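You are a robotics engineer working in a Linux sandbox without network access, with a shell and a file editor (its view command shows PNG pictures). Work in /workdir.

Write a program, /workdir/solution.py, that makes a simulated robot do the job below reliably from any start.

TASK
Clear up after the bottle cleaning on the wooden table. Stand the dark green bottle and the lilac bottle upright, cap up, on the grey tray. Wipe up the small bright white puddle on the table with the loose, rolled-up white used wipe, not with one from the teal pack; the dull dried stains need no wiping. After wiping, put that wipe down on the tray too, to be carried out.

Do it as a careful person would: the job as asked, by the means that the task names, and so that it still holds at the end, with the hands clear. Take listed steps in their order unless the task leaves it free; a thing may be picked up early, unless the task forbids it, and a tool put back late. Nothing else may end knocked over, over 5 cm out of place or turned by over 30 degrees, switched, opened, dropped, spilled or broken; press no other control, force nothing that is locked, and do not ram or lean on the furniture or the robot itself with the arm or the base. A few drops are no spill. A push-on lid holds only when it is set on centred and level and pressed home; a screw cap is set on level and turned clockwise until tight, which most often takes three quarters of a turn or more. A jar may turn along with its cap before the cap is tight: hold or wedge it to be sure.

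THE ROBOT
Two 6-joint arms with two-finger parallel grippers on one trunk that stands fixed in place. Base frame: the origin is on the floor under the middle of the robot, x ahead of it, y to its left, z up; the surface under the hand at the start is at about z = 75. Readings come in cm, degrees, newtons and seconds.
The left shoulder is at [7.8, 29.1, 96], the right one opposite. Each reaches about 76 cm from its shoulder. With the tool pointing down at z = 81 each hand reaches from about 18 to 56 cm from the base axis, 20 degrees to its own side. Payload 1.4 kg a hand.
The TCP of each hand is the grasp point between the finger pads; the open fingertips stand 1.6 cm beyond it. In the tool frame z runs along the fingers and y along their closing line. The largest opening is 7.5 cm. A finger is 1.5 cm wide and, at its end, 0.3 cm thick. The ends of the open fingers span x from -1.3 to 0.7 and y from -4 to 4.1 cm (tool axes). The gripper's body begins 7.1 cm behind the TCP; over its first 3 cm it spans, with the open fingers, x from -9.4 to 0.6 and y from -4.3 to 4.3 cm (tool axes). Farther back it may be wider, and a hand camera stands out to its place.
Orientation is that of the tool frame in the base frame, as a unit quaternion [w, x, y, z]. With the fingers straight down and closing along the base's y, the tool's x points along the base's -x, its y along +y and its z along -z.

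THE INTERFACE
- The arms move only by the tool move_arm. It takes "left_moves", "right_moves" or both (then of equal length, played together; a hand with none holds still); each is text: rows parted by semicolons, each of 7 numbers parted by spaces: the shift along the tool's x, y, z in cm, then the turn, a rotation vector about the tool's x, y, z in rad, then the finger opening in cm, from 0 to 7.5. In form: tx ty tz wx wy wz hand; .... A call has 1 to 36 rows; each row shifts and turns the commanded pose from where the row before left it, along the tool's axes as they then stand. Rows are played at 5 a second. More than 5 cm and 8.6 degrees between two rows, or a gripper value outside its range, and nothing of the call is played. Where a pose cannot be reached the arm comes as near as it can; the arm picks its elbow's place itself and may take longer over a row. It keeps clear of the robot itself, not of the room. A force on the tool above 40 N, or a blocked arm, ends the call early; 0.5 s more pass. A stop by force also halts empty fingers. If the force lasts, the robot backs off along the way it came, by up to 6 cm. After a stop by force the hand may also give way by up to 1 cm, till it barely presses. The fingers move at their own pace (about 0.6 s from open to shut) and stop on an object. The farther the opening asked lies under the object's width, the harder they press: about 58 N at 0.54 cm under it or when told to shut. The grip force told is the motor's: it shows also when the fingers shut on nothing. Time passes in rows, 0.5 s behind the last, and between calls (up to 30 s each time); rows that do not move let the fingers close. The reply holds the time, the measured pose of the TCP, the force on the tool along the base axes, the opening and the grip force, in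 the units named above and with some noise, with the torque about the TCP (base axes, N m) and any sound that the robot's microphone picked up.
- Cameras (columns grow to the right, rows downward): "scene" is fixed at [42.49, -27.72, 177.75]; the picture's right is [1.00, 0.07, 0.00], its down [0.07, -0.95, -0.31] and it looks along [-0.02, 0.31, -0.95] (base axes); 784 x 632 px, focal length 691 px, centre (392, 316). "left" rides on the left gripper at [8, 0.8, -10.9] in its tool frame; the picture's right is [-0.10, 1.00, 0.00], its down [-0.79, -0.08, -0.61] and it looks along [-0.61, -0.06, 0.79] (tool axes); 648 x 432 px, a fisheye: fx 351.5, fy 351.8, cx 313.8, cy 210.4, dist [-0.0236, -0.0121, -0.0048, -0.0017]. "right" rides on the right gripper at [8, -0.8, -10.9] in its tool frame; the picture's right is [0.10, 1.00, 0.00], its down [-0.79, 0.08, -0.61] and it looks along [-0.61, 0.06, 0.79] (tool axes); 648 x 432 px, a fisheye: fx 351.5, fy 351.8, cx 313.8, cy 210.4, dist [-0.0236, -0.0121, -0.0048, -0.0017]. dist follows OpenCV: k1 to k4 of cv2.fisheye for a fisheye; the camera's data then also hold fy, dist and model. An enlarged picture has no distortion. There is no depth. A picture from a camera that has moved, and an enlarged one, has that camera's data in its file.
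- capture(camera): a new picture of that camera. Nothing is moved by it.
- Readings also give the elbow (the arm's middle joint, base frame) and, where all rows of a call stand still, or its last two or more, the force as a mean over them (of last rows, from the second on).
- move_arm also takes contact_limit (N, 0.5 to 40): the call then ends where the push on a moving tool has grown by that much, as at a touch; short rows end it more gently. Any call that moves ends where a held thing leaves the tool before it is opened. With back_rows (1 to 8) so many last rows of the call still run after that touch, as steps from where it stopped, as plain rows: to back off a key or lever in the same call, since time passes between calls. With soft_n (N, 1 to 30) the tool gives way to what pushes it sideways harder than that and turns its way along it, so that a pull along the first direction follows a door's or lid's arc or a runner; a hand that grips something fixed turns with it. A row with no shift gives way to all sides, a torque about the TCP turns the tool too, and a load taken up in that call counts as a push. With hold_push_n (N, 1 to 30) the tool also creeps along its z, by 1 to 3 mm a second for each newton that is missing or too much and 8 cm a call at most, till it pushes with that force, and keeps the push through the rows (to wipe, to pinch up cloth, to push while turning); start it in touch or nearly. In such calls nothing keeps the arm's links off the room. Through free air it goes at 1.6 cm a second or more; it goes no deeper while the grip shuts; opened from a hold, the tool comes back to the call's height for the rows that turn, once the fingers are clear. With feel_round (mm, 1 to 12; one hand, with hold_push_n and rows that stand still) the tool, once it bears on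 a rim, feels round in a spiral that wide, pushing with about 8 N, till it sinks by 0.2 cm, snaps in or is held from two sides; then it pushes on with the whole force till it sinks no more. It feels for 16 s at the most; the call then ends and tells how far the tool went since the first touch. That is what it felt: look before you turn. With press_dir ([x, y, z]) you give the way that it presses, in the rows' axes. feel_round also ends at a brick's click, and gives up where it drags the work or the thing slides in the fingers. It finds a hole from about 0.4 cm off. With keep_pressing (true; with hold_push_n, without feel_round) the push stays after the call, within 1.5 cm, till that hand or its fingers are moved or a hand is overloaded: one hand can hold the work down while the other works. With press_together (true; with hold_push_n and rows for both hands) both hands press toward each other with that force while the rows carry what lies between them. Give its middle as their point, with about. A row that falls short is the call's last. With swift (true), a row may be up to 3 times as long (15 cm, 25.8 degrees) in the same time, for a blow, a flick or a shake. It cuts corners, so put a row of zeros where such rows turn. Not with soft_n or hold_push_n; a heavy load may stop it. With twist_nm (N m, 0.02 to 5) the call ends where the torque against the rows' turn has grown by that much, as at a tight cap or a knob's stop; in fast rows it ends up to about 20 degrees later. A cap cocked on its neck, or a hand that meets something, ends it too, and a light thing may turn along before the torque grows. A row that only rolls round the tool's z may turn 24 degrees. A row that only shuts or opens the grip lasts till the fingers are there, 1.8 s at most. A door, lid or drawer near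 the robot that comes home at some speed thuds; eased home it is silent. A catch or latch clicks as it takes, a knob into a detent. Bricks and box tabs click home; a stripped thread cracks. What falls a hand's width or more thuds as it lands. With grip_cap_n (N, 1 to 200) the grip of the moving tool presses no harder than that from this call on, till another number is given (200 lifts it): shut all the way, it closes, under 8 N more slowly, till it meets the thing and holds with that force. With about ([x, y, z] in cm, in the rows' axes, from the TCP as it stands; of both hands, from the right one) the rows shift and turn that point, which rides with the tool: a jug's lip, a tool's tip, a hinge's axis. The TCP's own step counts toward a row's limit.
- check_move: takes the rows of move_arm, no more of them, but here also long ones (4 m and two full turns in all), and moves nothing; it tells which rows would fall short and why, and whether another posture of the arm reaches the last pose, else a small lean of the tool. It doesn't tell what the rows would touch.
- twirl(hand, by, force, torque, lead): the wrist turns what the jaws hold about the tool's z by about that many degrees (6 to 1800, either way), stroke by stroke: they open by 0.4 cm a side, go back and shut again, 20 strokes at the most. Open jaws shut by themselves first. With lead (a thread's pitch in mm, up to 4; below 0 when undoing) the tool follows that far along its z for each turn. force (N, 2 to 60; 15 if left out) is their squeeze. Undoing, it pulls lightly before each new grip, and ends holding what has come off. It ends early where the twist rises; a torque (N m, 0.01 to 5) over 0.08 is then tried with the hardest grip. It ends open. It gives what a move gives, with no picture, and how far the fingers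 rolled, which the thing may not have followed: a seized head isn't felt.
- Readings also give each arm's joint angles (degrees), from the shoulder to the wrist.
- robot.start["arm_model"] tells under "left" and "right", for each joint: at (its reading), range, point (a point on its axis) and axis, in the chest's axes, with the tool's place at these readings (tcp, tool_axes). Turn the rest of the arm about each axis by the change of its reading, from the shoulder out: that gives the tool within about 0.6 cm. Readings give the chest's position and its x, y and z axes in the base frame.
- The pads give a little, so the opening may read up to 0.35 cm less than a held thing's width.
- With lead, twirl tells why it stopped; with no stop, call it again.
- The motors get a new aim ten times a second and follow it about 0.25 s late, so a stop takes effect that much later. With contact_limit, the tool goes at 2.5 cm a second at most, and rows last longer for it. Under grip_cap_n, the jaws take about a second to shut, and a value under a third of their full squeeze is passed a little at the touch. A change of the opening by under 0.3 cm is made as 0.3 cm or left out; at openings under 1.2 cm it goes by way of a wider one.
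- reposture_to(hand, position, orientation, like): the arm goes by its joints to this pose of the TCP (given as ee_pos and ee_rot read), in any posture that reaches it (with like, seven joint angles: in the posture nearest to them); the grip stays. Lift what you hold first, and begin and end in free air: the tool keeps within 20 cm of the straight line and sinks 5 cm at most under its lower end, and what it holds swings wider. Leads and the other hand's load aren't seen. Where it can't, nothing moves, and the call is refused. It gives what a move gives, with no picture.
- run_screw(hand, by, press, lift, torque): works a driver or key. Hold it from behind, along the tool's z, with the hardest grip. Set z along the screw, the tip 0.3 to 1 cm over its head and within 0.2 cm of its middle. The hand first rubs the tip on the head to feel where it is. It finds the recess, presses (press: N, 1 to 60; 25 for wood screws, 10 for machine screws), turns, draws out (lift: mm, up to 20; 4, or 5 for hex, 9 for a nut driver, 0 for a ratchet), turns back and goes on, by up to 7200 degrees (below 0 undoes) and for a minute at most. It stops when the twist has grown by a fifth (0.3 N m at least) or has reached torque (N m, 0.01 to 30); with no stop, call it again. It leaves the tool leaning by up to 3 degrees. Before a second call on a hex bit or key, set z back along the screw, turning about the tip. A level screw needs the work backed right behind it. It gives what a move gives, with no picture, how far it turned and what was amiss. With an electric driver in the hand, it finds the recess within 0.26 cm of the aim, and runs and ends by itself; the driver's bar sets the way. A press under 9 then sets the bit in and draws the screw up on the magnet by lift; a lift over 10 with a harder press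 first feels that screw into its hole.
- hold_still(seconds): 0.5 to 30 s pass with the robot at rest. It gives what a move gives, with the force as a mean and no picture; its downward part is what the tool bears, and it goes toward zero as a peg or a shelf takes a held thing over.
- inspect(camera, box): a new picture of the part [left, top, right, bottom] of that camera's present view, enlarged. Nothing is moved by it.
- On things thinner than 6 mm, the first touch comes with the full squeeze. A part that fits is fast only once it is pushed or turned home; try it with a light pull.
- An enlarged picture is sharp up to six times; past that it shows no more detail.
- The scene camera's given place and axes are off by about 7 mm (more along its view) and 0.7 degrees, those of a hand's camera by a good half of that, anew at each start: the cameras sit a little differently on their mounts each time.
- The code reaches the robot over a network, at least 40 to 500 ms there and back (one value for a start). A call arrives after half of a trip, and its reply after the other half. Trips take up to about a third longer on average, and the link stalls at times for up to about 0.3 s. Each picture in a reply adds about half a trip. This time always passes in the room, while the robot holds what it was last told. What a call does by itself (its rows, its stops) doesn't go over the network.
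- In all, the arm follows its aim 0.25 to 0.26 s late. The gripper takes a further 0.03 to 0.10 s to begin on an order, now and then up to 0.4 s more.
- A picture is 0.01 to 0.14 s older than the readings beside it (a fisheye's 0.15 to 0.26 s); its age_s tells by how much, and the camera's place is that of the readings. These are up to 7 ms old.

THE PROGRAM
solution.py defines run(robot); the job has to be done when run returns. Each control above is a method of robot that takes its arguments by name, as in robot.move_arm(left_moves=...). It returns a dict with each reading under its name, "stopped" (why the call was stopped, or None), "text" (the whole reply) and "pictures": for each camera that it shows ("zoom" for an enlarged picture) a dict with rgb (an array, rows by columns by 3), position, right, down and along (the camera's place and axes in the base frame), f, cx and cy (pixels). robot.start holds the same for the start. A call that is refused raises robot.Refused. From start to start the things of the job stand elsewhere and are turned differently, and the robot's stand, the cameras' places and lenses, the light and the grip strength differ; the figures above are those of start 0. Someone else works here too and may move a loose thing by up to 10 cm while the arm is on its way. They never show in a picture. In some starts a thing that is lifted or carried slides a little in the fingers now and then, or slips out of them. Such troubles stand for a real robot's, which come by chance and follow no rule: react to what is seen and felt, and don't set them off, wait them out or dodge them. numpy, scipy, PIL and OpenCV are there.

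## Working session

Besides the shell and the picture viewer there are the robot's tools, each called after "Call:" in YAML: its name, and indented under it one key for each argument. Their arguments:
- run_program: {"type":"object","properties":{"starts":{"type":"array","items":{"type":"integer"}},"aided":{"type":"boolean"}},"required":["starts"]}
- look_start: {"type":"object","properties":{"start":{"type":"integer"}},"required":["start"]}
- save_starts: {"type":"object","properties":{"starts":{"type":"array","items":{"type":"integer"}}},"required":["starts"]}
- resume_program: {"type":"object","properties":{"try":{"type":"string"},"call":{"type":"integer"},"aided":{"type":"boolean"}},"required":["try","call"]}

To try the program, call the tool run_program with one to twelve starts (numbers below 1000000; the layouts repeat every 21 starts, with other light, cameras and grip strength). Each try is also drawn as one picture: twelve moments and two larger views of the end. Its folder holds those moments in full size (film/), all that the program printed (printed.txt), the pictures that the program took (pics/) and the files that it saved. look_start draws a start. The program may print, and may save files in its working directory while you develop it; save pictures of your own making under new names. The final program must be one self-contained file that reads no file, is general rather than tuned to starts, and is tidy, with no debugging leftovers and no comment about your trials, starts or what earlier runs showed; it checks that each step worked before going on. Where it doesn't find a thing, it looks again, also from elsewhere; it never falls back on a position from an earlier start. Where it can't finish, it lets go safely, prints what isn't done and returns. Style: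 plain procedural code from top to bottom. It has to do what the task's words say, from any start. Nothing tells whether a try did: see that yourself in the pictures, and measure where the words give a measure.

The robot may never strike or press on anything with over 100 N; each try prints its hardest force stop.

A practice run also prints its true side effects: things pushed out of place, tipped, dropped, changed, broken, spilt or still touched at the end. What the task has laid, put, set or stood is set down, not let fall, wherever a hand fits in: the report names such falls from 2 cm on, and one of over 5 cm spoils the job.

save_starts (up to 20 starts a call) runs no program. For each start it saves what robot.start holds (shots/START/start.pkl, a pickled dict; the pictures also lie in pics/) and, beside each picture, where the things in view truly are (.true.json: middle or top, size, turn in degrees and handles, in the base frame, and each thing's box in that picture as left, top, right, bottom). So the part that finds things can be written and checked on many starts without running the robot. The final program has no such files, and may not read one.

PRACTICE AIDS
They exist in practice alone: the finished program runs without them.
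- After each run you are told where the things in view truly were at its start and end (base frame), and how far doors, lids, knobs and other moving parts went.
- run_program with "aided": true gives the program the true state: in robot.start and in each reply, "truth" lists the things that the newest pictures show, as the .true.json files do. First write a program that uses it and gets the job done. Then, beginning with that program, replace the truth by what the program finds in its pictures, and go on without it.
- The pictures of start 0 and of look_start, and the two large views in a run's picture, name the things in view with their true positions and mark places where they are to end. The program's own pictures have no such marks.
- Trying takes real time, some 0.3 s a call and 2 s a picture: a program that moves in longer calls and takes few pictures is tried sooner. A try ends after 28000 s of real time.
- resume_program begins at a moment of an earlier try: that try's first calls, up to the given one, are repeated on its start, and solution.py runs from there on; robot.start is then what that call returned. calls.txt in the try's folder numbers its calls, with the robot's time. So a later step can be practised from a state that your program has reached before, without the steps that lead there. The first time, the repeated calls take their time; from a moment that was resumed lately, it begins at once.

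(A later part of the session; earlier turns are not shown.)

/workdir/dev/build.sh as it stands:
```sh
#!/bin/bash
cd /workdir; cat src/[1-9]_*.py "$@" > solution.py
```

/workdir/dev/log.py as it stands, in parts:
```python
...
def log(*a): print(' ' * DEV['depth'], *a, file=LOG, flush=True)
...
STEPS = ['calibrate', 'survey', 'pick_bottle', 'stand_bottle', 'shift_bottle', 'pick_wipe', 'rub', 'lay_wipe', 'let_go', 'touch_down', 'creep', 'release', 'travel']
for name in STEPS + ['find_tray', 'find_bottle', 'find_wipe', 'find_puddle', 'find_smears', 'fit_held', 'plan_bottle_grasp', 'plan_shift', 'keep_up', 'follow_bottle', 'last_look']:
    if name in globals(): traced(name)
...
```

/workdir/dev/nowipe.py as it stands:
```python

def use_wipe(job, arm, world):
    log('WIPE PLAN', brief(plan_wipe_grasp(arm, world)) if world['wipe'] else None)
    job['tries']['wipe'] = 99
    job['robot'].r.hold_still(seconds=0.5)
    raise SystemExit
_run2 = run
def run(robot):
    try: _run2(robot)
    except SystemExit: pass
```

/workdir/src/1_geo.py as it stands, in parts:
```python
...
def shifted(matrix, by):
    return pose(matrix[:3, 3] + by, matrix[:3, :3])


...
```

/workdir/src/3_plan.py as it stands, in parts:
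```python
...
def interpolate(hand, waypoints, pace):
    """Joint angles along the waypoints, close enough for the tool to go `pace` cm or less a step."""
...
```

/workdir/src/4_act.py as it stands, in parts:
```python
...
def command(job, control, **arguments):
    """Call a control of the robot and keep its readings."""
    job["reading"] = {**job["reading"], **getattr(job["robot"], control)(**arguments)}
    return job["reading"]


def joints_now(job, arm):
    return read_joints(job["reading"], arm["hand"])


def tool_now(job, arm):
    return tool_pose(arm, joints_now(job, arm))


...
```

```bash
cd /workdir && cat > dev/slip.py <<'E'

# ---- dev: imitate a slip-out at some point of the first carry of one bottle, and a moved bottle
CASE = {}
_play = play
def play(job, arm, waypoints, pace, **options):
    if not CASE:
        r = np.random.default_rng(int(job['robot'].start['pictures']['scene']['rgb'].sum()) + SALT)
        CASE.update(name=['green', 'lilac'][r.integers(2)], at=[0.0, 0.4, 0.7, 1.0][r.integers(4)], done=False, move=r.normal(0, 4, 2), moved=False); log('CASE', CASE)
    if len(arm['load']) and not CASE['done'] and CASE['name'] not in job['world']['bottles'] and pace == 2.5:
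        CASE['done'] = True
        qs = interpolate('left', [joints_now(job, arm), *waypoints], 1.0); n = int(CASE['at'] * (len(qs) - 1))
        if n: _play(job, arm, list(qs[1:n + 1]), pace)
        log('SLIP at', tool_now(job, arm)[:3, 3])
        command(job, 'move_arm', left_moves='0 0 0 0 0 0 6.6;0 0 0 0 0 0 6.6;0 0 0 0 0 0 6.6')
        command(job, 'move_arm', left_moves='0 0 0 0 0 0 0;0 0 0 0 0 0 0')
    return _play(job, arm, waypoints, pace, **options)
_move = move_a_bottle
def move_a_bottle(job, arm, world, names):
    if not CASE['moved']:
        CASE['moved'] = True
        n = 'green' if CASE['name'] == 'lilac' else 'lilac'
        if n == 'green': world['bottles'][n] = shifted(world['bottles'][n], [-abs(CASE['move'][0]) / 2, CASE['move'][1], 0])
    return _move(job, arm, world, names)
SALT = 0
E
sed -i "s/'last_look'\]:/'last_look', 'plan_bottle_move']:/; s/'plan_bottle_grasp', 'plan_shift', //" dev/log.py; dev/build.sh dev/log.py dev/nowipe.py dev/slip.py
```

```text
(no output)
```

Call:
run_program:
  starts: [25,26,30,32,33,34,35,36,37,38]
  aided: true

```text
start 25: the program ran to its end; ended at 191 s after 139 calls; force stops 0; side effects: dark green bottle was let fall 5 cm into its place; picture: runs/020_start25/film.png
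truly, at the start (base frame, cm): dark green bottle middle [57.3, 14.1, 77.0], turned 166.0 degrees; tray top [40.0, -20.0, 75.4], turned 0.0 degrees; lilac bottle middle [45.7, 12.6, 82.3], turned -87.0 degrees; used wet wipe middle [32.0, 20.2, 75.9], its own corners [[27.1, 21.9, 76.6], [28.8, 20.8, 76.5], [29.5, 22.0, 75.1], [27.2, 23.1, 75.4]], 11% lying open; lilac bottle's flip lid middle [45.7, 12.6, 89.9], turned to -0.0 degrees (shut 0.0, open 150.0); bottle tray middle [40.0, -20.0, 76.1], turned 0.0 degrees; dark green bottle's flip lid middle [59.4, 22.1, 77.0], turned to -0.0 degrees (shut 0.0, open 150.0); dark red bottle's flip lid middle [68.6, 37.5, 91.2], turned to -0.0 degrees (shut 0.0, open 150.0); dark red bottle middle [68.6, 37.5, 83.0], turned -14.0 degrees
truly, at the end (base frame, cm): dark green bottle middle [48.3, -17.8, 83.4], turned 81.0 degrees; tray top [39.7, -19.2, 75.4], turned 2.0 degrees; lilac bottle middle [34.6, -24.8, 82.7], turned -156.0 degrees; used wet wipe middle [32.0, 20.2, 75.9], its own corners [[27.1, 21.9, 76.6], [28.8, 20.8, 76.5], [29.5, 22.0, 75.1], [27.2, 23.1, 75.4]], 11% lying open; lilac bottle's flip lid middle [34.6, -24.8, 90.3], turned to -0.0 degrees (shut 0.0, open 150.0); dark green bottle's flip lid middle [48.3, -17.8, 91.6], turned to -0.0 degrees (shut 0.0, open 150.0); small trash bin middle [53.0, -50.0, 83.1], turned -60.0 degrees; bottle tray middle [39.7, -19.2, 76.1], turned 2.0 degrees
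truly, parts that move: lilac bottle's flip lid turns from 0 (shut) to 150 (open) degrees: -0 at the start, -0 to -0 on the way, -0 at the end; dark green bottle's flip lid turns from 0 (shut) to 150 (open) degrees: -0 at the start, -0 to -0 on the way, -0 at the end; dark red bottle's flip lid turns from 0 (shut) to 150 (open) degrees: -0 at the start, -0 to -0 on the way, -0 at the end; white bottle's flip lid turns from 0 (shut) to 150 (open) degrees: -0 at the start, -0 to -0 on the way, -0 at the end; beige bottle's flip lid turns from 0 (shut) to 150 (open) degrees: -0 at the start, -0 to -0 on the way, -0 at the end

start 26: the program ran to its end; ended at 222 s after 165 calls; force stops 0; side effects: none; picture: runs/020_start26/film.png
truly, at the start (base frame, cm): dark green bottle middle [57.3, 9.1, 77.0], turned 166.0 degrees; tray top [40.0, -25.0, 75.4], turned 0.0 degrees; lilac bottle middle [40.9, 20.8, 82.3], turned -20.0 degrees; used wet wipe middle [32.0, 15.2, 75.9], its own corners [[27.1, 16.9, 76.6], [28.8, 15.8, 76.5], [29.5, 17.0, 75.1], [27.2, 18.1, 75.4]], 11% lying open; lilac bottle's flip lid middle [40.9, 20.8, 89.9], turned to -0.0 degrees (shut 0.0, open 150.0); bottle tray middle [40.0, -25.0, 76.1], turned 0.0 degrees; dark green bottle's flip lid middle [59.4, 17.1, 77.0], turned to -0.0 degrees (shut 0.0, open 150.0); small trash bin middle [53.0, -55.0, 83.1], turned -60.0 degrees
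truly, at the end (base frame, cm): dark green bottle middle [49.3, -25.8, 83.4], turned 77.0 degrees; tray top [40.0, -25.0, 75.4], turned 0.0 degrees; lilac bottle middle [40.3, -16.8, 82.7], turned -151.0 degrees; used wet wipe middle [32.0, 15.2, 75.9], its own corners [[27.1, 16.9, 76.6], [28.8, 15.8, 76.5], [29.5, 17.0, 75.1], [27.2, 18.1, 75.4]], 11% lying open; lilac bottle's flip lid middle [40.3, -16.8, 90.3], turned to -0.0 degrees (shut 0.0, open 150.0); dark green bottle's flip lid middle [49.3, -25.8, 91.6], turned to -0.0 degrees (shut 0.0, open 150.0); bottle tray middle [40.0, -25.0, 76.1], turned 0.0 degrees; small trash bin middle [53.0, -55.0, 83.1], turned -60.0 degrees
truly, parts that move: lilac bottle's flip lid turns from 0 (shut) to 150 (open) degrees: -0 at the start, -0 to -0 on the way, -0 at the end; dark green bottle's flip lid turns from 0 (shut) to 150 (open) degrees: -0 at the start, -0 to -0 on the way, -0 at the end; dark red bottle's flip lid turns from 0 (shut) to 150 (open) degrees: -0 at the start, -0 to -0 on the way, -0 at the end; white bottle's flip lid turns from 0 (shut) to 150 (open) degrees: -0 at the start, -0 to -0 on the way, -0 at the end
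Trouble: what the hand held has slipped out

start 30: the program ran to its end; ended at 212 s after 126 calls; force stops 0; side effects: green bottle was dropped, not set down; dark green bottle was let fall 36 cm into its place; picture: runs/020_start30/film.png
truly, at the start (base frame, cm): dark green bottle middle [57.3, 14.1, 77.0], turned 166.0 degrees; tray top [51.5, -20.9, 75.4], turned 179.0 degrees; lilac bottle middle [47.0, 15.0, 82.3], turned 150.0 degrees; used wet wipe middle [32.0, 20.2, 75.9], its own corners [[27.1, 21.9, 76.6], [28.8, 20.8, 76.5], [29.5, 22.0, 75.1], [27.2, 23.1, 75.4]], 11% lying open; bottle tray middle [51.5, -20.9, 76.1], turned 179.0 degrees; lilac bottle's flip lid middle [47.0, 15.0, 89.9], turned to -0.0 degrees (shut 0.0, open 150.0); dark red bottle's flip lid middle [68.6, 37.5, 91.2], turned to -0.0 degrees (shut 0.0, open 150.0)
truly, at the end (base frame, cm): dark green bottle middle [42.8, -11.6, 78.1], turned 33.0 degrees; tray top [51.4, -20.9, 75.4], turned 179.0 degrees; lilac bottle middle [49.8, -11.5, 82.7], turned 42.0 degrees; used wet wipe middle [32.0, 20.2, 75.9], its own corners [[27.1, 21.9, 76.6], [28.8, 20.8, 76.5], [29.5, 22.0, 75.1], [27.2, 23.1, 75.4]], 11% lying open; small trash bin middle [53.0, -50.0, 83.1], turned -60.0 degrees; lilac bottle's flip lid middle [49.8, -11.5, 90.3], turned to -0.0 degrees (shut 0.0, open 150.0)
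truly, parts that move: lilac bottle's flip lid turns from 0 (shut) to 150 (open) degrees: -0 at the start, -0 to -0 on the way, -0 at the end; dark red bottle's flip lid turns from 0 (shut) to 150 (open) degrees: -0 at the start, -0 to -0 on the way, -0 at the end; dark green bottle's flip lid turns from 0 (shut) to 150 (open) degrees: -0 at the start, -0 to -0 on the way, -0 at the end; white bottle's flip lid turns from 0 (shut) to 150 (open) degrees: -0 at the start, -0 to -0 on the way, -0 at the end
Trouble: what the hand held has slipped out
Trouble: no grasp is found for the green bottle
Trouble: no grasp is found for the green bottle
Trouble: no grasp is found for the green bottle
Trouble: no grasp is found for the green bottle
Trouble: no grasp is found for the green bottle

start 32: the program ran to its end; ended at 164 s after 111 calls; force stops 0; side effects: green bottle was dropped, not set down; dark green bottle was let fall 7 cm into its place; picture: runs/020_start32/film.png
truly, at the start (base frame, cm): dark green bottle middle [57.3, 9.1, 77.0], turned 166.0 degrees; tray top [46.3, -21.5, 75.4], turned 6.0 degrees; lilac bottle middle [43.0, 30.7, 82.3], turned -33.0 degrees; used wet wipe middle [32.0, 15.2, 75.9], its own corners [[27.1, 16.9, 76.6], [28.8, 15.8, 76.5], [29.5, 17.0, 75.1], [27.2, 18.1, 75.4]], 11% lying open; lilac bottle's flip lid middle [43.0, 30.7, 89.9], turned to -0.0 degrees (shut 0.0, open 150.0); bottle tray middle [46.3, -21.5, 76.1], turned 6.0 degrees; dark green bottle's flip lid middle [59.4, 17.1, 77.0], turned to -0.0 degrees (shut 0.0, open 150.0); dark red bottle's flip lid middle [68.6, 32.5, 91.2], turned to -0.0 degrees (shut 0.0, open 150.0); dark red bottle middle [68.6, 32.5, 83.0], turned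 -14.0 degrees
truly, at the end (base frame, cm): dark green bottle middle [61.7, -9.4, 78.2], turned 107.0 degrees; tray top [46.3, -21.5, 75.4], turned 6.0 degrees; lilac bottle middle [44.5, -25.3, 82.7], turned -134.0 degrees; used wet wipe middle [32.0, 15.2, 75.9], its own corners [[27.1, 16.9, 76.6], [28.8, 15.8, 76.5], [29.5, 17.0, 75.1], [27.2, 18.1, 75.4]], 11% lying open; lilac bottle's flip lid middle [44.4, -25.3, 90.3], turned to -0.0 degrees (shut 0.0, open 150.0); small trash bin middle [53.0, -55.0, 83.1], turned -60.0 degrees; bottle tray middle [46.3, -21.5, 76.1], turned 6.0 degrees
truly, parts that move: lilac bottle's flip lid turns from 0 (shut) to 150 (open) degrees: -0 at the start, -0 to -0 on the way, -0 at the end; dark green bottle's flip lid turns from 0 (shut) to 150 (open) degrees: -0 at the start, -0 to -0 on the way, -0 at the end; dark red bottle's flip lid turns from 0 (shut) to 150 (open) degrees: -0 at the start, -0 to -0 on the way, -0 at the end; white bottle's flip lid turns from 0 (shut) to 150 (open) degrees: -0 at the start, -0 to -0 on the way, -0 at the end; beige bottle's flip lid turns from 0 (shut) to 150 (open) degrees: -0 at the start, -0 to -0 on the way, -0 at the end
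Trouble: what the hand held has slipped out
Trouble: no grasp is found for the green bottle
Trouble: no grasp is found for the green bottle
Trouble: no grasp is found for the green bottle
Trouble: no grasp is found for the green bottle
Trouble: no grasp is found for the green bottle

start 33: the program ran to its end; ended at 351 s after 199 calls; force stops 0; side effects: none; picture: runs/020_start33/film.png
truly, at the start (base frame, cm): dark green bottle middle [57.3, 14.1, 77.0], turned 166.0 degrees; tray top [44.4, -18.5, 75.4], turned 178.0 degrees; lilac bottle middle [43.9, 37.7, 82.3], turned -114.0 degrees; used wet wipe middle [32.0, 20.2, 75.9], its own corners [[27.1, 21.9, 76.6], [28.8, 20.8, 76.5], [29.5, 22.0, 75.1], [27.2, 23.1, 75.4]], 11% lying open; lilac bottle's flip lid middle [43.9, 37.7, 89.9], turned to -0.0 degrees (shut 0.0, open 150.0); dark green bottle's flip lid middle [59.4, 22.1, 77.0], turned to -0.0 degrees (shut 0.0, open 150.0); bottle tray middle [44.4, -18.5, 76.1], turned 178.0 degrees; dark red bottle's flip lid middle [68.6, 37.5, 91.2], turned to -0.0 degrees (shut 0.0, open 150.0); dark red bottle middle [68.6, 37.5, 83.0], turned -14.0 degrees
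truly, at the end (base frame, cm): dark green bottle middle [33.1, -26.6, 83.4], turned 0.0 degrees; lilac bottle middle [47.4, -19.3, 82.7], turned -122.0 degrees; used wet wipe middle [32.0, 20.2, 75.9], its own corners [[27.1, 21.9, 76.6], [28.8, 20.8, 76.5], [29.5, 22.0, 75.1], [27.2, 23.1, 75.4]], 11% lying open; dark green bottle's flip lid middle [33.1, -26.6, 91.6], turned to -0.0 degrees (shut 0.0, open 150.0); lilac bottle's flip lid middle [47.3, -19.2, 90.3], turned to -0.0 degrees (shut 0.0, open 150.0); small trash bin middle [53.0, -50.0, 83.1], turned -60.0 degrees; bottle tray middle [44.4, -18.5, 76.1], turned 178.0 degrees
truly, parts that move: lilac bottle's flip lid turns from 0 (shut) to 150 (open) degrees: -0 at the start, -0 to -0 on the way, -0 at the end; dark green bottle's flip lid turns from 0 (shut) to 150 (open) degrees: -0 at the start, -0 to -0 on the way, -0 at the end; dark red bottle's flip lid turns from 0 (shut) to 150 (open) degrees: -0 at the start, -0 to -0 on the way, -0 at the end; white bottle's flip lid turns from 0 (shut) to 150 (open) degrees: -0 at the start, -0 to -0 on the way, -0 at the end; beige bottle's flip lid turns from 0 (shut) to 150 (open) degrees: -0 at the start, -0 to -0 on the way, -0 at the end
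Trouble: what the hand held has slipped out

start 34: the program ran to its end; ended at 310 s after 203 calls; force stops 0; side effects: none; picture: runs/020_start34/film.png
truly, at the start (base frame, cm): dark green bottle middle [57.3, 14.1, 77.0], turned 166.0 degrees; tray top [46.8, -13.8, 75.4], turned 4.0 degrees; lilac bottle middle [52.4, 36.4, 82.3], turned -136.0 degrees; used wet wipe middle [32.0, 20.2, 75.9], its own corners [[27.1, 21.9, 76.6], [28.8, 20.8, 76.5], [29.5, 22.0, 75.1], [27.2, 23.1, 75.4]], 11% lying open; lilac bottle's flip lid middle [52.4, 36.4, 89.9], turned to -0.0 degrees (shut 0.0, open 150.0); bottle tray middle [46.8, -13.8, 76.1], turned 4.0 degrees; dark green bottle's flip lid middle [59.4, 22.1, 77.0], turned to -0.0 degrees (shut 0.0, open 150.0); dark red bottle's flip lid middle [68.6, 37.5, 91.2], turned to -0.0 degrees (shut 0.0, open 150.0); dark red bottle middle [68.6, 37.5, 83.0], turned -14.0 degrees
truly, at the end (base frame, cm): dark green bottle middle [39.2, -20.1, 83.4], turned 27.0 degrees; tray top [46.8, -13.8, 75.4], turned 4.0 degrees; lilac bottle middle [53.2, -16.5, 82.7], turned -124.0 degrees; used wet wipe middle [32.0, 20.2, 75.9], its own corners [[27.1, 21.9, 76.6], [28.8, 20.8, 76.5], [29.5, 22.0, 75.1], [27.2, 23.1, 75.4]], 11% lying open; dark green bottle's flip lid middle [39.2, -20.1, 91.6], turned to -0.0 degrees (shut 0.0, open 150.0); small trash bin middle [53.0, -50.0, 83.1], turned -60.0 degrees; lilac bottle's flip lid middle [53.2, -16.5, 90.3], turned to -0.0 degrees (shut 0.0, open 150.0)
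truly, parts that move: lilac bottle's flip lid turns from 0 (shut) to 150 (open) degrees: -0 at the start, -0 to -0 on the way, -0 at the end; dark green bottle's flip lid turns from 0 (shut) to 150 (open) degrees: -0 at the start, -0 to -0 on the way, -0 at the end; dark red bottle's flip lid turns from 0 (shut) to 150 (open) degrees: -0 at the start, -0 to -0 on the way, -0 at the end; white bottle's flip lid turns from 0 (shut) to 150 (open) degrees: -0 at the start, -0 to -0 on the way, -0 at the end; beige bottle's flip lid turns from 0 (shut) to 150 (open) degrees: -0 at the start, -0 to -0 on the way, -0 at the end
Trouble: what the hand held has slipped out

start 35: the program ran to its end; ended at 206 s after 152 calls; force stops 0; side effects: none; picture: runs/020_start35/film.png
truly, at the start (base frame, cm): dark green bottle middle [57.3, 24.1, 77.0], turned 166.0 degrees; tray top [42.4, -6.2, 75.4], turned -10.0 degrees; lilac bottle middle [42.8, 33.6, 82.3], turned -51.0 degrees; used wet wipe middle [32.0, 30.2, 75.9], its own corners [[27.1, 31.9, 76.6], [28.8, 30.8, 76.5], [29.5, 32.0, 75.1], [27.2, 33.1, 75.4]], 11% lying open; lilac bottle's flip lid middle [42.8, 33.6, 89.9], turned to -0.0 degrees (shut 0.0, open 150.0); bottle tray middle [42.4, -6.2, 76.1], turned -10.0 degrees; dark green bottle's flip lid middle [59.4, 32.1, 77.0], turned to -0.0 degrees (shut 0.0, open 150.0)
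truly, at the end (base frame, cm): dark green bottle middle [39.2, -11.3, 83.4], turned 47.0 degrees; tray top [42.4, -6.2, 75.4], turned -10.0 degrees; lilac bottle middle [49.1, -2.0, 82.7], turned -144.0 degrees; used wet wipe middle [32.0, 30.2, 75.9], its own corners [[27.1, 31.9, 76.6], [28.8, 30.8, 76.5], [29.5, 32.0, 75.1], [27.2, 33.1, 75.4]], 11% lying open; dark green bottle's flip lid middle [39.2, -11.4, 91.6], turned to -0.0 degrees (shut 0.0, open 150.0); small trash bin middle [53.0, -40.0, 83.1], turned -60.0 degrees
truly, parts that move: lilac bottle's flip lid turns from 0 (shut) to 150 (open) degrees: -0 at the start, -0 to -0 on the way, -0 at the end; dark green bottle's flip lid turns from 0 (shut) to 150 (open) degrees: -0 at the start, -0 to -0 on the way, -0 at the end; dark red bottle's flip lid turns from 0 (shut) to 150 (open) degrees: -0 at the start, -0 to -0 on the way, -0 at the end; white bottle's flip lid turns from 0 (shut) to 150 (open) degrees: -0 at the start, -0 to -0 on the way, -0 at the end

start 36: the program ran to its end; ended at 174 s after 116 calls; force stops 0; side effects: none; picture: runs/020_start36/film.png
truly, at the start (base frame, cm): dark green bottle middle [57.3, 19.1, 77.0], turned 166.0 degrees; tray top [40.2, -12.5, 75.4], turned 4.0 degrees; lilac bottle middle [50.3, 42.8, 82.3], turned -146.0 degrees; used wet wipe middle [32.0, 25.2, 75.9], its own corners [[27.1, 26.9, 76.6], [28.8, 25.8, 76.5], [29.5, 27.0, 75.1], [27.2, 28.1, 75.4]], 11% lying open; lilac bottle's flip lid middle [50.3, 42.8, 89.9], turned to -0.0 degrees (shut 0.0, open 150.0); bottle tray middle [40.2, -12.5, 76.1], turned 4.0 degrees; dark green bottle's flip lid middle [59.4, 27.1, 77.0], turned to -0.0 degrees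 (shut 0.0, open 150.0); dark red bottle's flip lid middle [68.6, 42.5, 91.2], turned to -0.0 degrees (shut 0.0, open 150.0); dark red bottle middle [68.6, 42.5, 83.0], turned -14.0 degrees
truly, at the end (base frame, cm): dark green bottle middle [50.1, -13.9, 83.4], turned 80.0 degrees; tray top [40.1, -12.6, 75.4], turned 4.0 degrees; lilac bottle middle [35.5, -19.4, 82.7], turned -161.0 degrees; used wet wipe middle [32.0, 25.2, 75.9], its own corners [[27.1, 26.9, 76.6], [28.8, 25.8, 76.5], [29.5, 27.0, 75.1], [27.2, 28.1, 75.4]], 11% lying open; lilac bottle's flip lid middle [35.5, -19.4, 90.3], turned to -0.0 degrees (shut 0.0, open 150.0); small trash bin middle [53.0, -45.0, 83.1], turned -60.0 degrees; dark green bottle's flip lid middle [50.2, -13.9, 91.6], turned to -0.0 degrees (shut 0.0, open 150.0); bottle tray middle [40.1, -12.6, 76.1], turned 4.0 degrees
truly, parts that move: lilac bottle's flip lid turns from 0 (shut) to 150 (open) degrees: -0 at the start, -0 to -0 on the way, -0 at the end; dark green bottle's flip lid turns from 0 (shut) to 150 (open) degrees: -0 at the start, -0 to -0 on the way, -0 at the end; dark red bottle's flip lid turns from 0 (shut) to 150 (open) degrees: -0 at the start, -0 to -0 on the way, -0 at the end; white bottle's flip lid turns from 0 (shut) to 150 (open) degrees: -0 at the start, -0 to -0 on the way, -0 at the end; beige bottle's flip lid turns from 0 (shut) to 150 (open) degrees: -0 at the start, -0 to -0 on the way, -0 at the end
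Trouble: the hand is held back

start 37: the program ran to its end; ended at 362 s after 219 calls; force stops 0; side effects: none; picture: runs/020_start37/film.png
truly, at the start (base frame, cm): dark green bottle middle [44.7, 36.4, 77.0], turned -150.0 degrees; tray top [56.6, 0.0, 75.4], turned 45.0 degrees; lilac bottle middle [37.9, 29.5, 82.3], turned 132.0 degrees; used wet wipe middle [22.5, 22.7, 75.9], its own corners [[17.8, 20.5, 76.6], [19.8, 21.0, 76.5], [19.5, 22.3, 75.1], [17.1, 21.5, 75.4]], 11% lying open; lilac bottle's flip lid middle [37.9, 29.6, 89.9], turned to -0.0 degrees (shut 0.0, open 150.0); dark green bottle's flip lid middle [40.5, 43.5, 77.0], turned to -0.0 degrees (shut 0.0, open 150.0); dark red bottle's flip lid middle [36.2, 60.8, 91.2], turned to -0.0 degrees (shut 0.0, open 150.0); dark red bottle middle [36.1, 60.9, 83.0], turned 31.0 degrees; bottle tray middle [56.6, 0.0, 76.1], turned 45.0 degrees
truly, at the end (base frame, cm): dark green bottle middle [55.1, -14.6, 83.4], turned 47.0 degrees; tray top [56.6, 0.0, 75.4], turned 45.0 degrees; lilac bottle middle [55.2, 5.4, 82.7], turned 62.0 degrees; used wet wipe middle [22.5, 22.7, 75.9], its own corners [[17.8, 20.5, 76.6], [19.8, 21.0, 76.5], [19.5, 22.3, 75.1], [17.1, 21.5, 75.4]], 11% lying open; dark red bottle's flip lid middle [36.2, 60.8, 91.2], turned to -0.0 degrees (shut 0.0, open 150.0); dark red bottle middle [36.1, 60.9, 83.0], turned 31.0 degrees; dark green bottle's flip lid middle [55.1, -14.6, 91.6], turned to -0.0 degrees (shut 0.0, open 150.0)
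truly, parts that move: lilac bottle's flip lid turns from 0 (shut) to 150 (open) degrees: -0 at the start, -0 to -0 on the way, -0 at the end; dark green bottle's flip lid turns from 0 (shut) to 150 (open) degrees: -0 at the start, -0 to -0 on the way, -0 at the end; dark red bottle's flip lid turns from 0 (shut) to 150 (open) degrees: -0 at the start, -0 to -0 on the way, -0 at the end; white bottle's flip lid turns from 0 (shut) to 150 (open) degrees: -0 at the start, -0 to -0 on the way, -0 at the end
Trouble: what the hand held has slipped out

start 38: the program ran to its end; ended at 257 s after 170 calls; force stops 0; side effects: tray was pushed out of place; picture: runs/020_start38/film.png
truly, at the start (base frame, cm): dark green bottle middle [57.3, 19.1, 77.0], turned 166.0 degrees; tray top [42.7, -10.8, 75.4], turned 173.0 degrees; lilac bottle middle [55.4, 37.9, 82.3], turned 53.0 degrees; used wet wipe middle [32.0, 25.2, 75.9], its own corners [[27.1, 26.9, 76.6], [28.8, 25.8, 76.5], [29.5, 27.0, 75.1], [27.2, 28.1, 75.4]], 11% lying open; bottle tray middle [42.7, -10.8, 76.1], turned 173.0 degrees; lilac bottle's flip lid middle [55.4, 37.9, 89.9], turned to -0.0 degrees (shut 0.0, open 150.0); dark green bottle's flip lid middle [59.4, 27.1, 77.0], turned to -0.0 degrees (shut 0.0, open 150.0); dark red bottle's flip lid middle [68.6, 42.5, 91.2], turned to -0.0 degrees (shut 0.0, open 150.0); dark red bottle middle [68.6, 42.5, 83.0], turned -14.0 degrees
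truly, at the end (base frame, cm): dark green bottle middle [37.2, -25.6, 83.4], turned 31.0 degrees; tray top [32.4, -22.3, 75.4], turned 144.0 degrees; lilac bottle middle [25.5, -24.3, 82.7], turned -27.0 degrees; used wet wipe middle [32.0, 25.2, 75.9], its own corners [[27.1, 26.9, 76.6], [28.8, 25.8, 76.5], [29.5, 27.0, 75.1], [27.2, 28.1, 75.4]], 11% lying open; lilac bottle's flip lid middle [25.4, -24.3, 90.3], turned to -0.0 degrees (shut 0.0, open 150.0); dark green bottle's flip lid middle [37.2, -25.6, 91.6], turned to -0.0 degrees (shut 0.0, open 150.0); bottle tray middle [32.4, -22.3, 76.1], turned 144.0 degrees; small trash bin middle [53.1, -45.8, 83.1], turned -58.0 degrees
truly, parts that move: lilac bottle's flip lid turns from 0 (shut) to 150 (open) degrees: -0 at the start, -0 to -0 on the way, -0 at the end; dark green bottle's flip lid turns from 0 (shut) to 150 (open) degrees: -0 at the start, -0 to -0 on the way, -0 at the end; dark red bottle's flip lid turns from 0 (shut) to 150 (open) degrees: -0 at the start, -0 to -0 on the way, -0 at the end; white bottle's flip lid turns from 0 (shut) to 150 (open) degrees: -0 at the start, -0 to -0 on the way, -0 at the end; beige bottle's flip lid turns from 0 (shut) to 150 (open) degrees: -0 at the start, -0 to -0 on the way, -0 at the end
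Trouble: something has been moved
Trouble: the hand is held back
```

```bash
cd /workdir; grep -v 'capture\|find_wipe' runs/020_start38/log.txt | cut -c1-170 | sed -n '12,150p'
```

```text
 CAL 7 base [-0.83  3.21  0.69  0.   -0.14 -0.29] off [ 0.65  0.97 -1.23 -0.8  -0.15  0.87] lens [ 0.66 -0.04  0.08  0.11 -0.29 -1.81]
 > survey
  = find_tray P[41.83 -8.79  0.  ] z[0. 0. 1.] y[-0.13 -0.99  0.  ] (0.4s)
  = find_bottle green P[55.22 13.51 76.99] z[0.26 0.96 0.  ] y[-0.96  0.26  0.  ] (0.8s)
  = find_bottle lilac P[55.68 40.13 75.  ] z[0. 0. 1.] y[-0.66 -0.75  0.  ] (0.7s)
  = find_puddle [34.79 17.44 75.  ] 4.8x3.8 yaw -160 (0.1s)
 TRUE [('dark gree', [57.3, 19.1, 77.0], 90), ('lilac bot', [55.4, 37.9, 82.3], 0), ('used wet ', [32.0, 25.2, 75.9], None)]
 = plan_bottle_move green P[0. 0. 9.] z[ 0.93 -0.1  -0.34] y[0.1  0.99 0.  ] None (0.4s)
 > travel
  #27 t48 n14 [51.67 18.49 88.27] F [-11.6   1.3  -0.3] w 7.51 
 #28 t48 n1 [52.14 18.61 87.73] F [-8.1  0.5 -0.4] w 7.51 
   = find_bottle green P[55.18 13.44 76.99] z[0.26 0.97 0.  ] y[-0.97  0.26  0.  ] (0.8s)
  = keep_up True (1.0s)
  !! last_look something has been moved
 > let_go
  #32 t53 n7 [52.18 21.06 93.5 ] F [-8.7 -1.6 -2.8] w 7.51 
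 > survey
  > travel
   #33 t56 n12 [ 22.34  44.75 104.5 ] F [3.4 0.7 2.8] w 7.51 
  = find_tray P[41.97 -8.84  0.  ] z[0. 0. 1.] y[-0.12 -0.99  0.  ] (0.1s)
   = find_bottle green P[55.16 13.51 76.99] z[0.26 0.96 0.  ] y[-0.96  0.26  0.  ] (0.3s)
  = follow_bottle green P[55.16 13.51 76.99] z[0.26 0.96 0.  ] y[-0.96  0.26  0.  ] (0.3s)
   = find_bottle lilac P[55.7  40.15 75.  ] z[0. 0. 1.] y[-0.63 -0.78  0.  ] (0.3s)
  = follow_bottle lilac P[55.7  40.15 75.  ] z[0. 0. 1.] y[-0.63 -0.78  0.  ] (0.3s)
 TRUE [('dark gree', [57.3, 19.1, 77.0], 90), ('lilac bot', [55.4, 37.9, 82.3], 0), ('used wet ', [32.0, 25.2, 75.9], None)]
 = plan_bottle_move lilac P[0. 0. 8.] z[-0.91  0.   -0.42] y[-0. -1.  0.] None (0.2s)
 > travel
  #35 t61 n14 [47.47 46.74 87.84] F [-3.2 -1.1  2.2] w 7.51 
 #36 t62 n1 [47.94 46.56 87.73] F [-1.3 -1.8 -0.3] w 7.51 
  = keep_up False (0.4s)
 = last_look lilac P[55.61 40.03 75.  ] z[0. 0. 1.] y[-0.62 -0.78  0.  ] (3.8s)
 > pick_bottle lilac
  #40 t65 n1 [47.85 46.3  87.62] F [1.1 2.2 0.2] w 7.51 
  > creep
   #41 t66 n2 [49.16 45.01 87.12] F [0.8 2.9 0.8] w 7.51 
   #42 t68 n2 [49.97 44.01 85.8 ] F [-3.7 -0.7  1.2] w 7.51 
   #43 t69 n1 [50.45 44.2  86.06] F [-3.  -1.3 -0.5] w 7.51 
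   #44 t70 n2 [51.71 43.04 85.39] F [-3.5 -1.3  2.1] w 7.51 
  > creep
   #45 t72 n2 [52.83 42.07 84.36] F [-3.2 -0.8  0.8] w 7.51 
   #46 t73 n2 [54.39 41.07 83.91] F [-3.  -0.4  1.7] w 7.51 
   #47 t74 n2 [55.62 40.16 83.02] F [-4.  -0.7  1.7] w 7.51 
  #48 t76 n3 [55.78 40.2  83.03] F [-2.2 -0.5  1.1] w 5.81 
  = keep_up False (0.1s)
  #52 t79 n5 [55.   39.96 86.15] F [ 1.6  0.6 -1.9] w 5.81 
 > stand_bottle lilac
  > travel
   #53 t84 n17 [57.65  7.79 89.85] F [-4.5  2.6 -0.1] w 5.81 
   SLIP at [57.65  7.79 89.85]
   #54 t85 n3 [57.76  7.76 89.98] F [-2.6  2.3 -0.1] w 6.62 
   #55 t87 n2 [57.85  7.74 90.02] F [-3.5  0.4  0.7] w 5.55 
   #56 t94 n34 [51.54 -8.5  90.19] F [-2.9  5.6  2.6] w 5.55 
  #57 t96 n2 [51.33 -8.78 90.11] F [0.3 4.4 5.8] w 5.55 
  #58 t97 n2 [50.98 -9.37 90.01] F [3.2 3.  7.2] w 5.55 
  #59 t98 n2 [50.87 -9.47 89.96] F [2.4 4.4 9.2] w 5.55 
  !! stand_bottle the hand is held back
 > let_go
  > touch_down
   #60 t99 n4 [50.88 -9.48 90.07] F [2.1 4.4 4.6] w 5.55 
   #61 t101 n4 [50.87 -9.47 89.96] F [0.7 5.6 5.5] w 5.55 
   #62 t102 n1 [ 50.14 -10.31  89.9 ] F [0.3 5.7 6.2] w 5.55 
   #63 t102 n1 [ 50.06 -10.44  90.  ] F [-0.3  7.1  4.7] w 5.55 
   #64 t103 n1 [ 50.07 -10.48  90.05] F [0.6 3.3 3.5] w 5.55 
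  > release
   #65 t105 n3 [ 48.29 -11.01  88.51] F [-0.4  3.   3.6] w 6.18 
   #66 t106 n3 [ 47.61 -10.96  87.38] F [0.1 1.8 2.7] w 7.47 
  #67 t109 n12 [39.18 -5.56 91.03] F [ 3.7 -4.6 -1.3] w 7.47 
  #68 t112 n12 [ 37.96  -4.01 101.42] F [ 1.2 -0.5 -2.5] w 7.47 
 > survey
  > travel
   #69 t117 n18 [ 21.62  44.18 104.63] F [-2.8 -1.3 -3.1] w 7.47 
  = find_tray P[ 31.4  -20.05   0.  ] z[0. 0. 1.] y[-0.59 -0.8   0.  ] (0.1s)
   = find_bottle green P[51.55 17.61 76.99] z[0.17 0.98 0.  ] y[-0.98  0.17  0.  ] (0.3s)
  = follow_bottle green P[51.55 17.61 76.99] z[0.17 0.98 0.  ] y[-0.98  0.17  0.  ] (0.3s)
  = find_bottle lilac None (0.0s)
  > travel
   #71 t120 n8 [ 26.9   26.8  103.36] F [2.7 1.1 0.3] w 7.47 
  = find_bottle lilac P[ 50.22 -10.12  75.  ] z[0. 0. 1.] y[-0.74 -0.67  0.  ] (0.5s)
 TRUE [('dark gree', [52.9, 23.3, 77.0], 90), ('lilac bot', [50.8, -11.8, 82.3], 0), ('used wet ', [32.0, 25.2, 75.9], None)]
 = plan_bottle_move green P[0.  0.  7.5] z[ 0.89 -0.05 -0.45] y[0.05 1.   0.  ] None (0.3s)
 > travel
  #74 t126 n15 [49.73 27.65 87.39] F [-5.1 -1.5  1.2] w 7.47 
 #75 t127 n1 [50.2  27.61 87.34] F [-6.  -1.7  0.5] w 7.47 
  = keep_up False (0.2s)
 = last_look green P[51.27 17.38 76.99] z[0.17 0.98 0.  ] y[-0.98  0.17  0.  ] (4.3s)
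 > pick_bottle green
  #79 t130 n1 [49.99 27.53 87.14] F [ 0.8 -0.5 -0.2] w 7.47 
  > creep
   #80 t131 n2 [50.5  27.44 85.77] F [-9.9 -2.2  0.5] w 7.47 
   #81 t133 n3 [51.71 27.43 83.98] F [-11.8  -1.    0.2] w 7.47 
   #82 t134 n3 [52.86 27.4  82.29] F [-7.2 -1.3  1.2] w 7.47 
  > creep
   #83 t136 n3 [53.   25.96 80.72] F [-0.2  1.1  1.5] w 7.47 
   #84 t137 n1 [52.54 25.91 79.83] F [ 3.3  0.6 -0.2] w 7.47 
   #85 t138 n1 [52.43 25.98 79.94] F [-4.5 -0.6  0.7] w 7.47 
   #86 t139 n1 [52.6  26.   80.13] F [-3.1 -0.8 -0.6] w 7.47 
   #87 t140 n3 [53.04 24.91 79.3 ] F [3.4 1.1 1.9] w 7.47 
   #88 t141 n1 [52.53 24.69 78.41] F [-5.9 -0.6  1.6] w 7.47 
  > touch_down
   #89 t142 n4 [52.63 24.7  77.66] F [-0.7  0.1  2.5] w 7.47 
   #90 t144 n4 [52.58 24.7  77.58] F [-5.8  1.   5.1] w 7.47 
   #91 t145 n4 [52.59 24.67 77.6 ] F [-6.1 -0.3  4.1] w 7.47 
   #92 t146 n1 [52.55 24.67 77.6 ] F [-4.3  0.4  3.3] w 7.47 
   #93 t147 n1 [52.58 24.67 77.64] F [1.8 1.1 1.5] w 7.47 
   #94 t148 n1 [52.56 24.67 77.69] F [-0.2  1.1  0.2] w 7.47 
  #95 t149 n3 [52.5  24.66 77.61] F [-1.5  0.5  0.7] w 5.88 
  = keep_up False (0.1s)
  #99 t153 n5 [51.62 24.69 80.83] F [ 3.3  0.5 -2.7] w 5.88 
 > stand_bottle green
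  > travel
   #100 t161 n36 [ 34.83 -22.07  92.89] F [ 0.2 -0.9  2.3] w 5.88 
   #101 t162 n2 [ 35.02 -22.16  87.95] F [-0.7  1.   1. ] w 5.88 
  #102 t163 n1 [ 35.14 -22.35  87.59] F [-0.7  0.4  1.3] w 5.88 
  #103 t164 n1 [ 35.41 -22.18  87.49] F [-1.1  0.4  1.6] w 5.88 
  = fit_held green P[-0.64  0.01  7.41] z[ 0.89 -0.04 -0.45] y[ 0.05  1.   -0.  ] (1.3s)
  HELD green change [-0.    0.06 -0.02  0.5   0.25  0.  ] mid [ 35.72 -22.75  88.08] tilt 0.6 true ([36.5, -24.5, 87.1], 1)
  = keep_up False (0.3s)
  #107 t168 n3 [ 35.44 -22.52  84.21] F [-1.9  4.3  1.1] w 5.88 
  #108 t169 n1 [ 35.52 -22.68  84.38] F [-4.4  6.8  0.3] w 5.88 
  > touch_down
   #109 t171 n4 [ 35.53 -22.93  83.73] F [-1.6  2.4  2.1] w 5.88 
   #110 t172 n4 [ 35.76 -23.11  83.7 ] F [-1.7  3.8  3.1] w 5.88 
   #111 t174 n4 [ 36.   -23.31  83.78] F [ 0.  -1.2  3. ] w 5.88 
   #112 t175 n1 [ 35.88 -23.34  83.75] F [-1.9  3.9  0.8] w 5.88 
   #113 t175 n1 [ 35.98 -23.29  83.75] F [-1.2  2.   0.3] w 5.88 
   #114 t176 n1 [ 35.88 -23.34  83.75] F [-1.5  1.4 -1.5] w 5.88 
   #115 t177 n1 [ 35.98 -23.28  83.83] F [-1.2  0.2 -2.1] w 5.88 
   #116 t178 n1 [ 35.89 -23.12  83.74] F [ 0.4 -1.  -2.3] w 5.88 
  = fit_held green P[-0.63  0.01  7.41] z[ 0.9  -0.04 -0.44] y[ 0.05  1.   -0.  ] (1.0s)
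  HELD green change [-0.03  0.06 -0.01  0.35  0.18 -0.  ] mid [ 36.2  -23.66  84.34] tilt 1.0 true ([37.1, -25.5, 83.4], 1)
  > release
   #120 t182 n3 [ 35.89 -23.12  83.81] F [ 1.8 -4.  -2.8] w 6.47 
   #121 t183 n3 [ 35.89 -23.12  83.81] F [ 1.8 -2.9 -2.8] w 7.47 
  > creep
   #122 t185 n3 [ 34.89 -21.3   84.38] F [ 2.8 -5.9 -2.1] w 7.47 
   #123 t186 n3 [ 34.14 -19.56  85.77] F [ 2.2 -5.6 -2.2] w 7.47 
   #124 t187 n3 [ 33.17 -17.75  86.73] F [ 3.2 -5.2 -1.7] w 7.47 
   #125 t188 n3 [ 32.2  -16.07  87.56] F [ 2.7 -4.5 -2. ] w 7.47 
   #126 t190 n3 [ 31.43 -14.22  88.74] F [ 2.3 -3.1  1.1] w 7.47 
```

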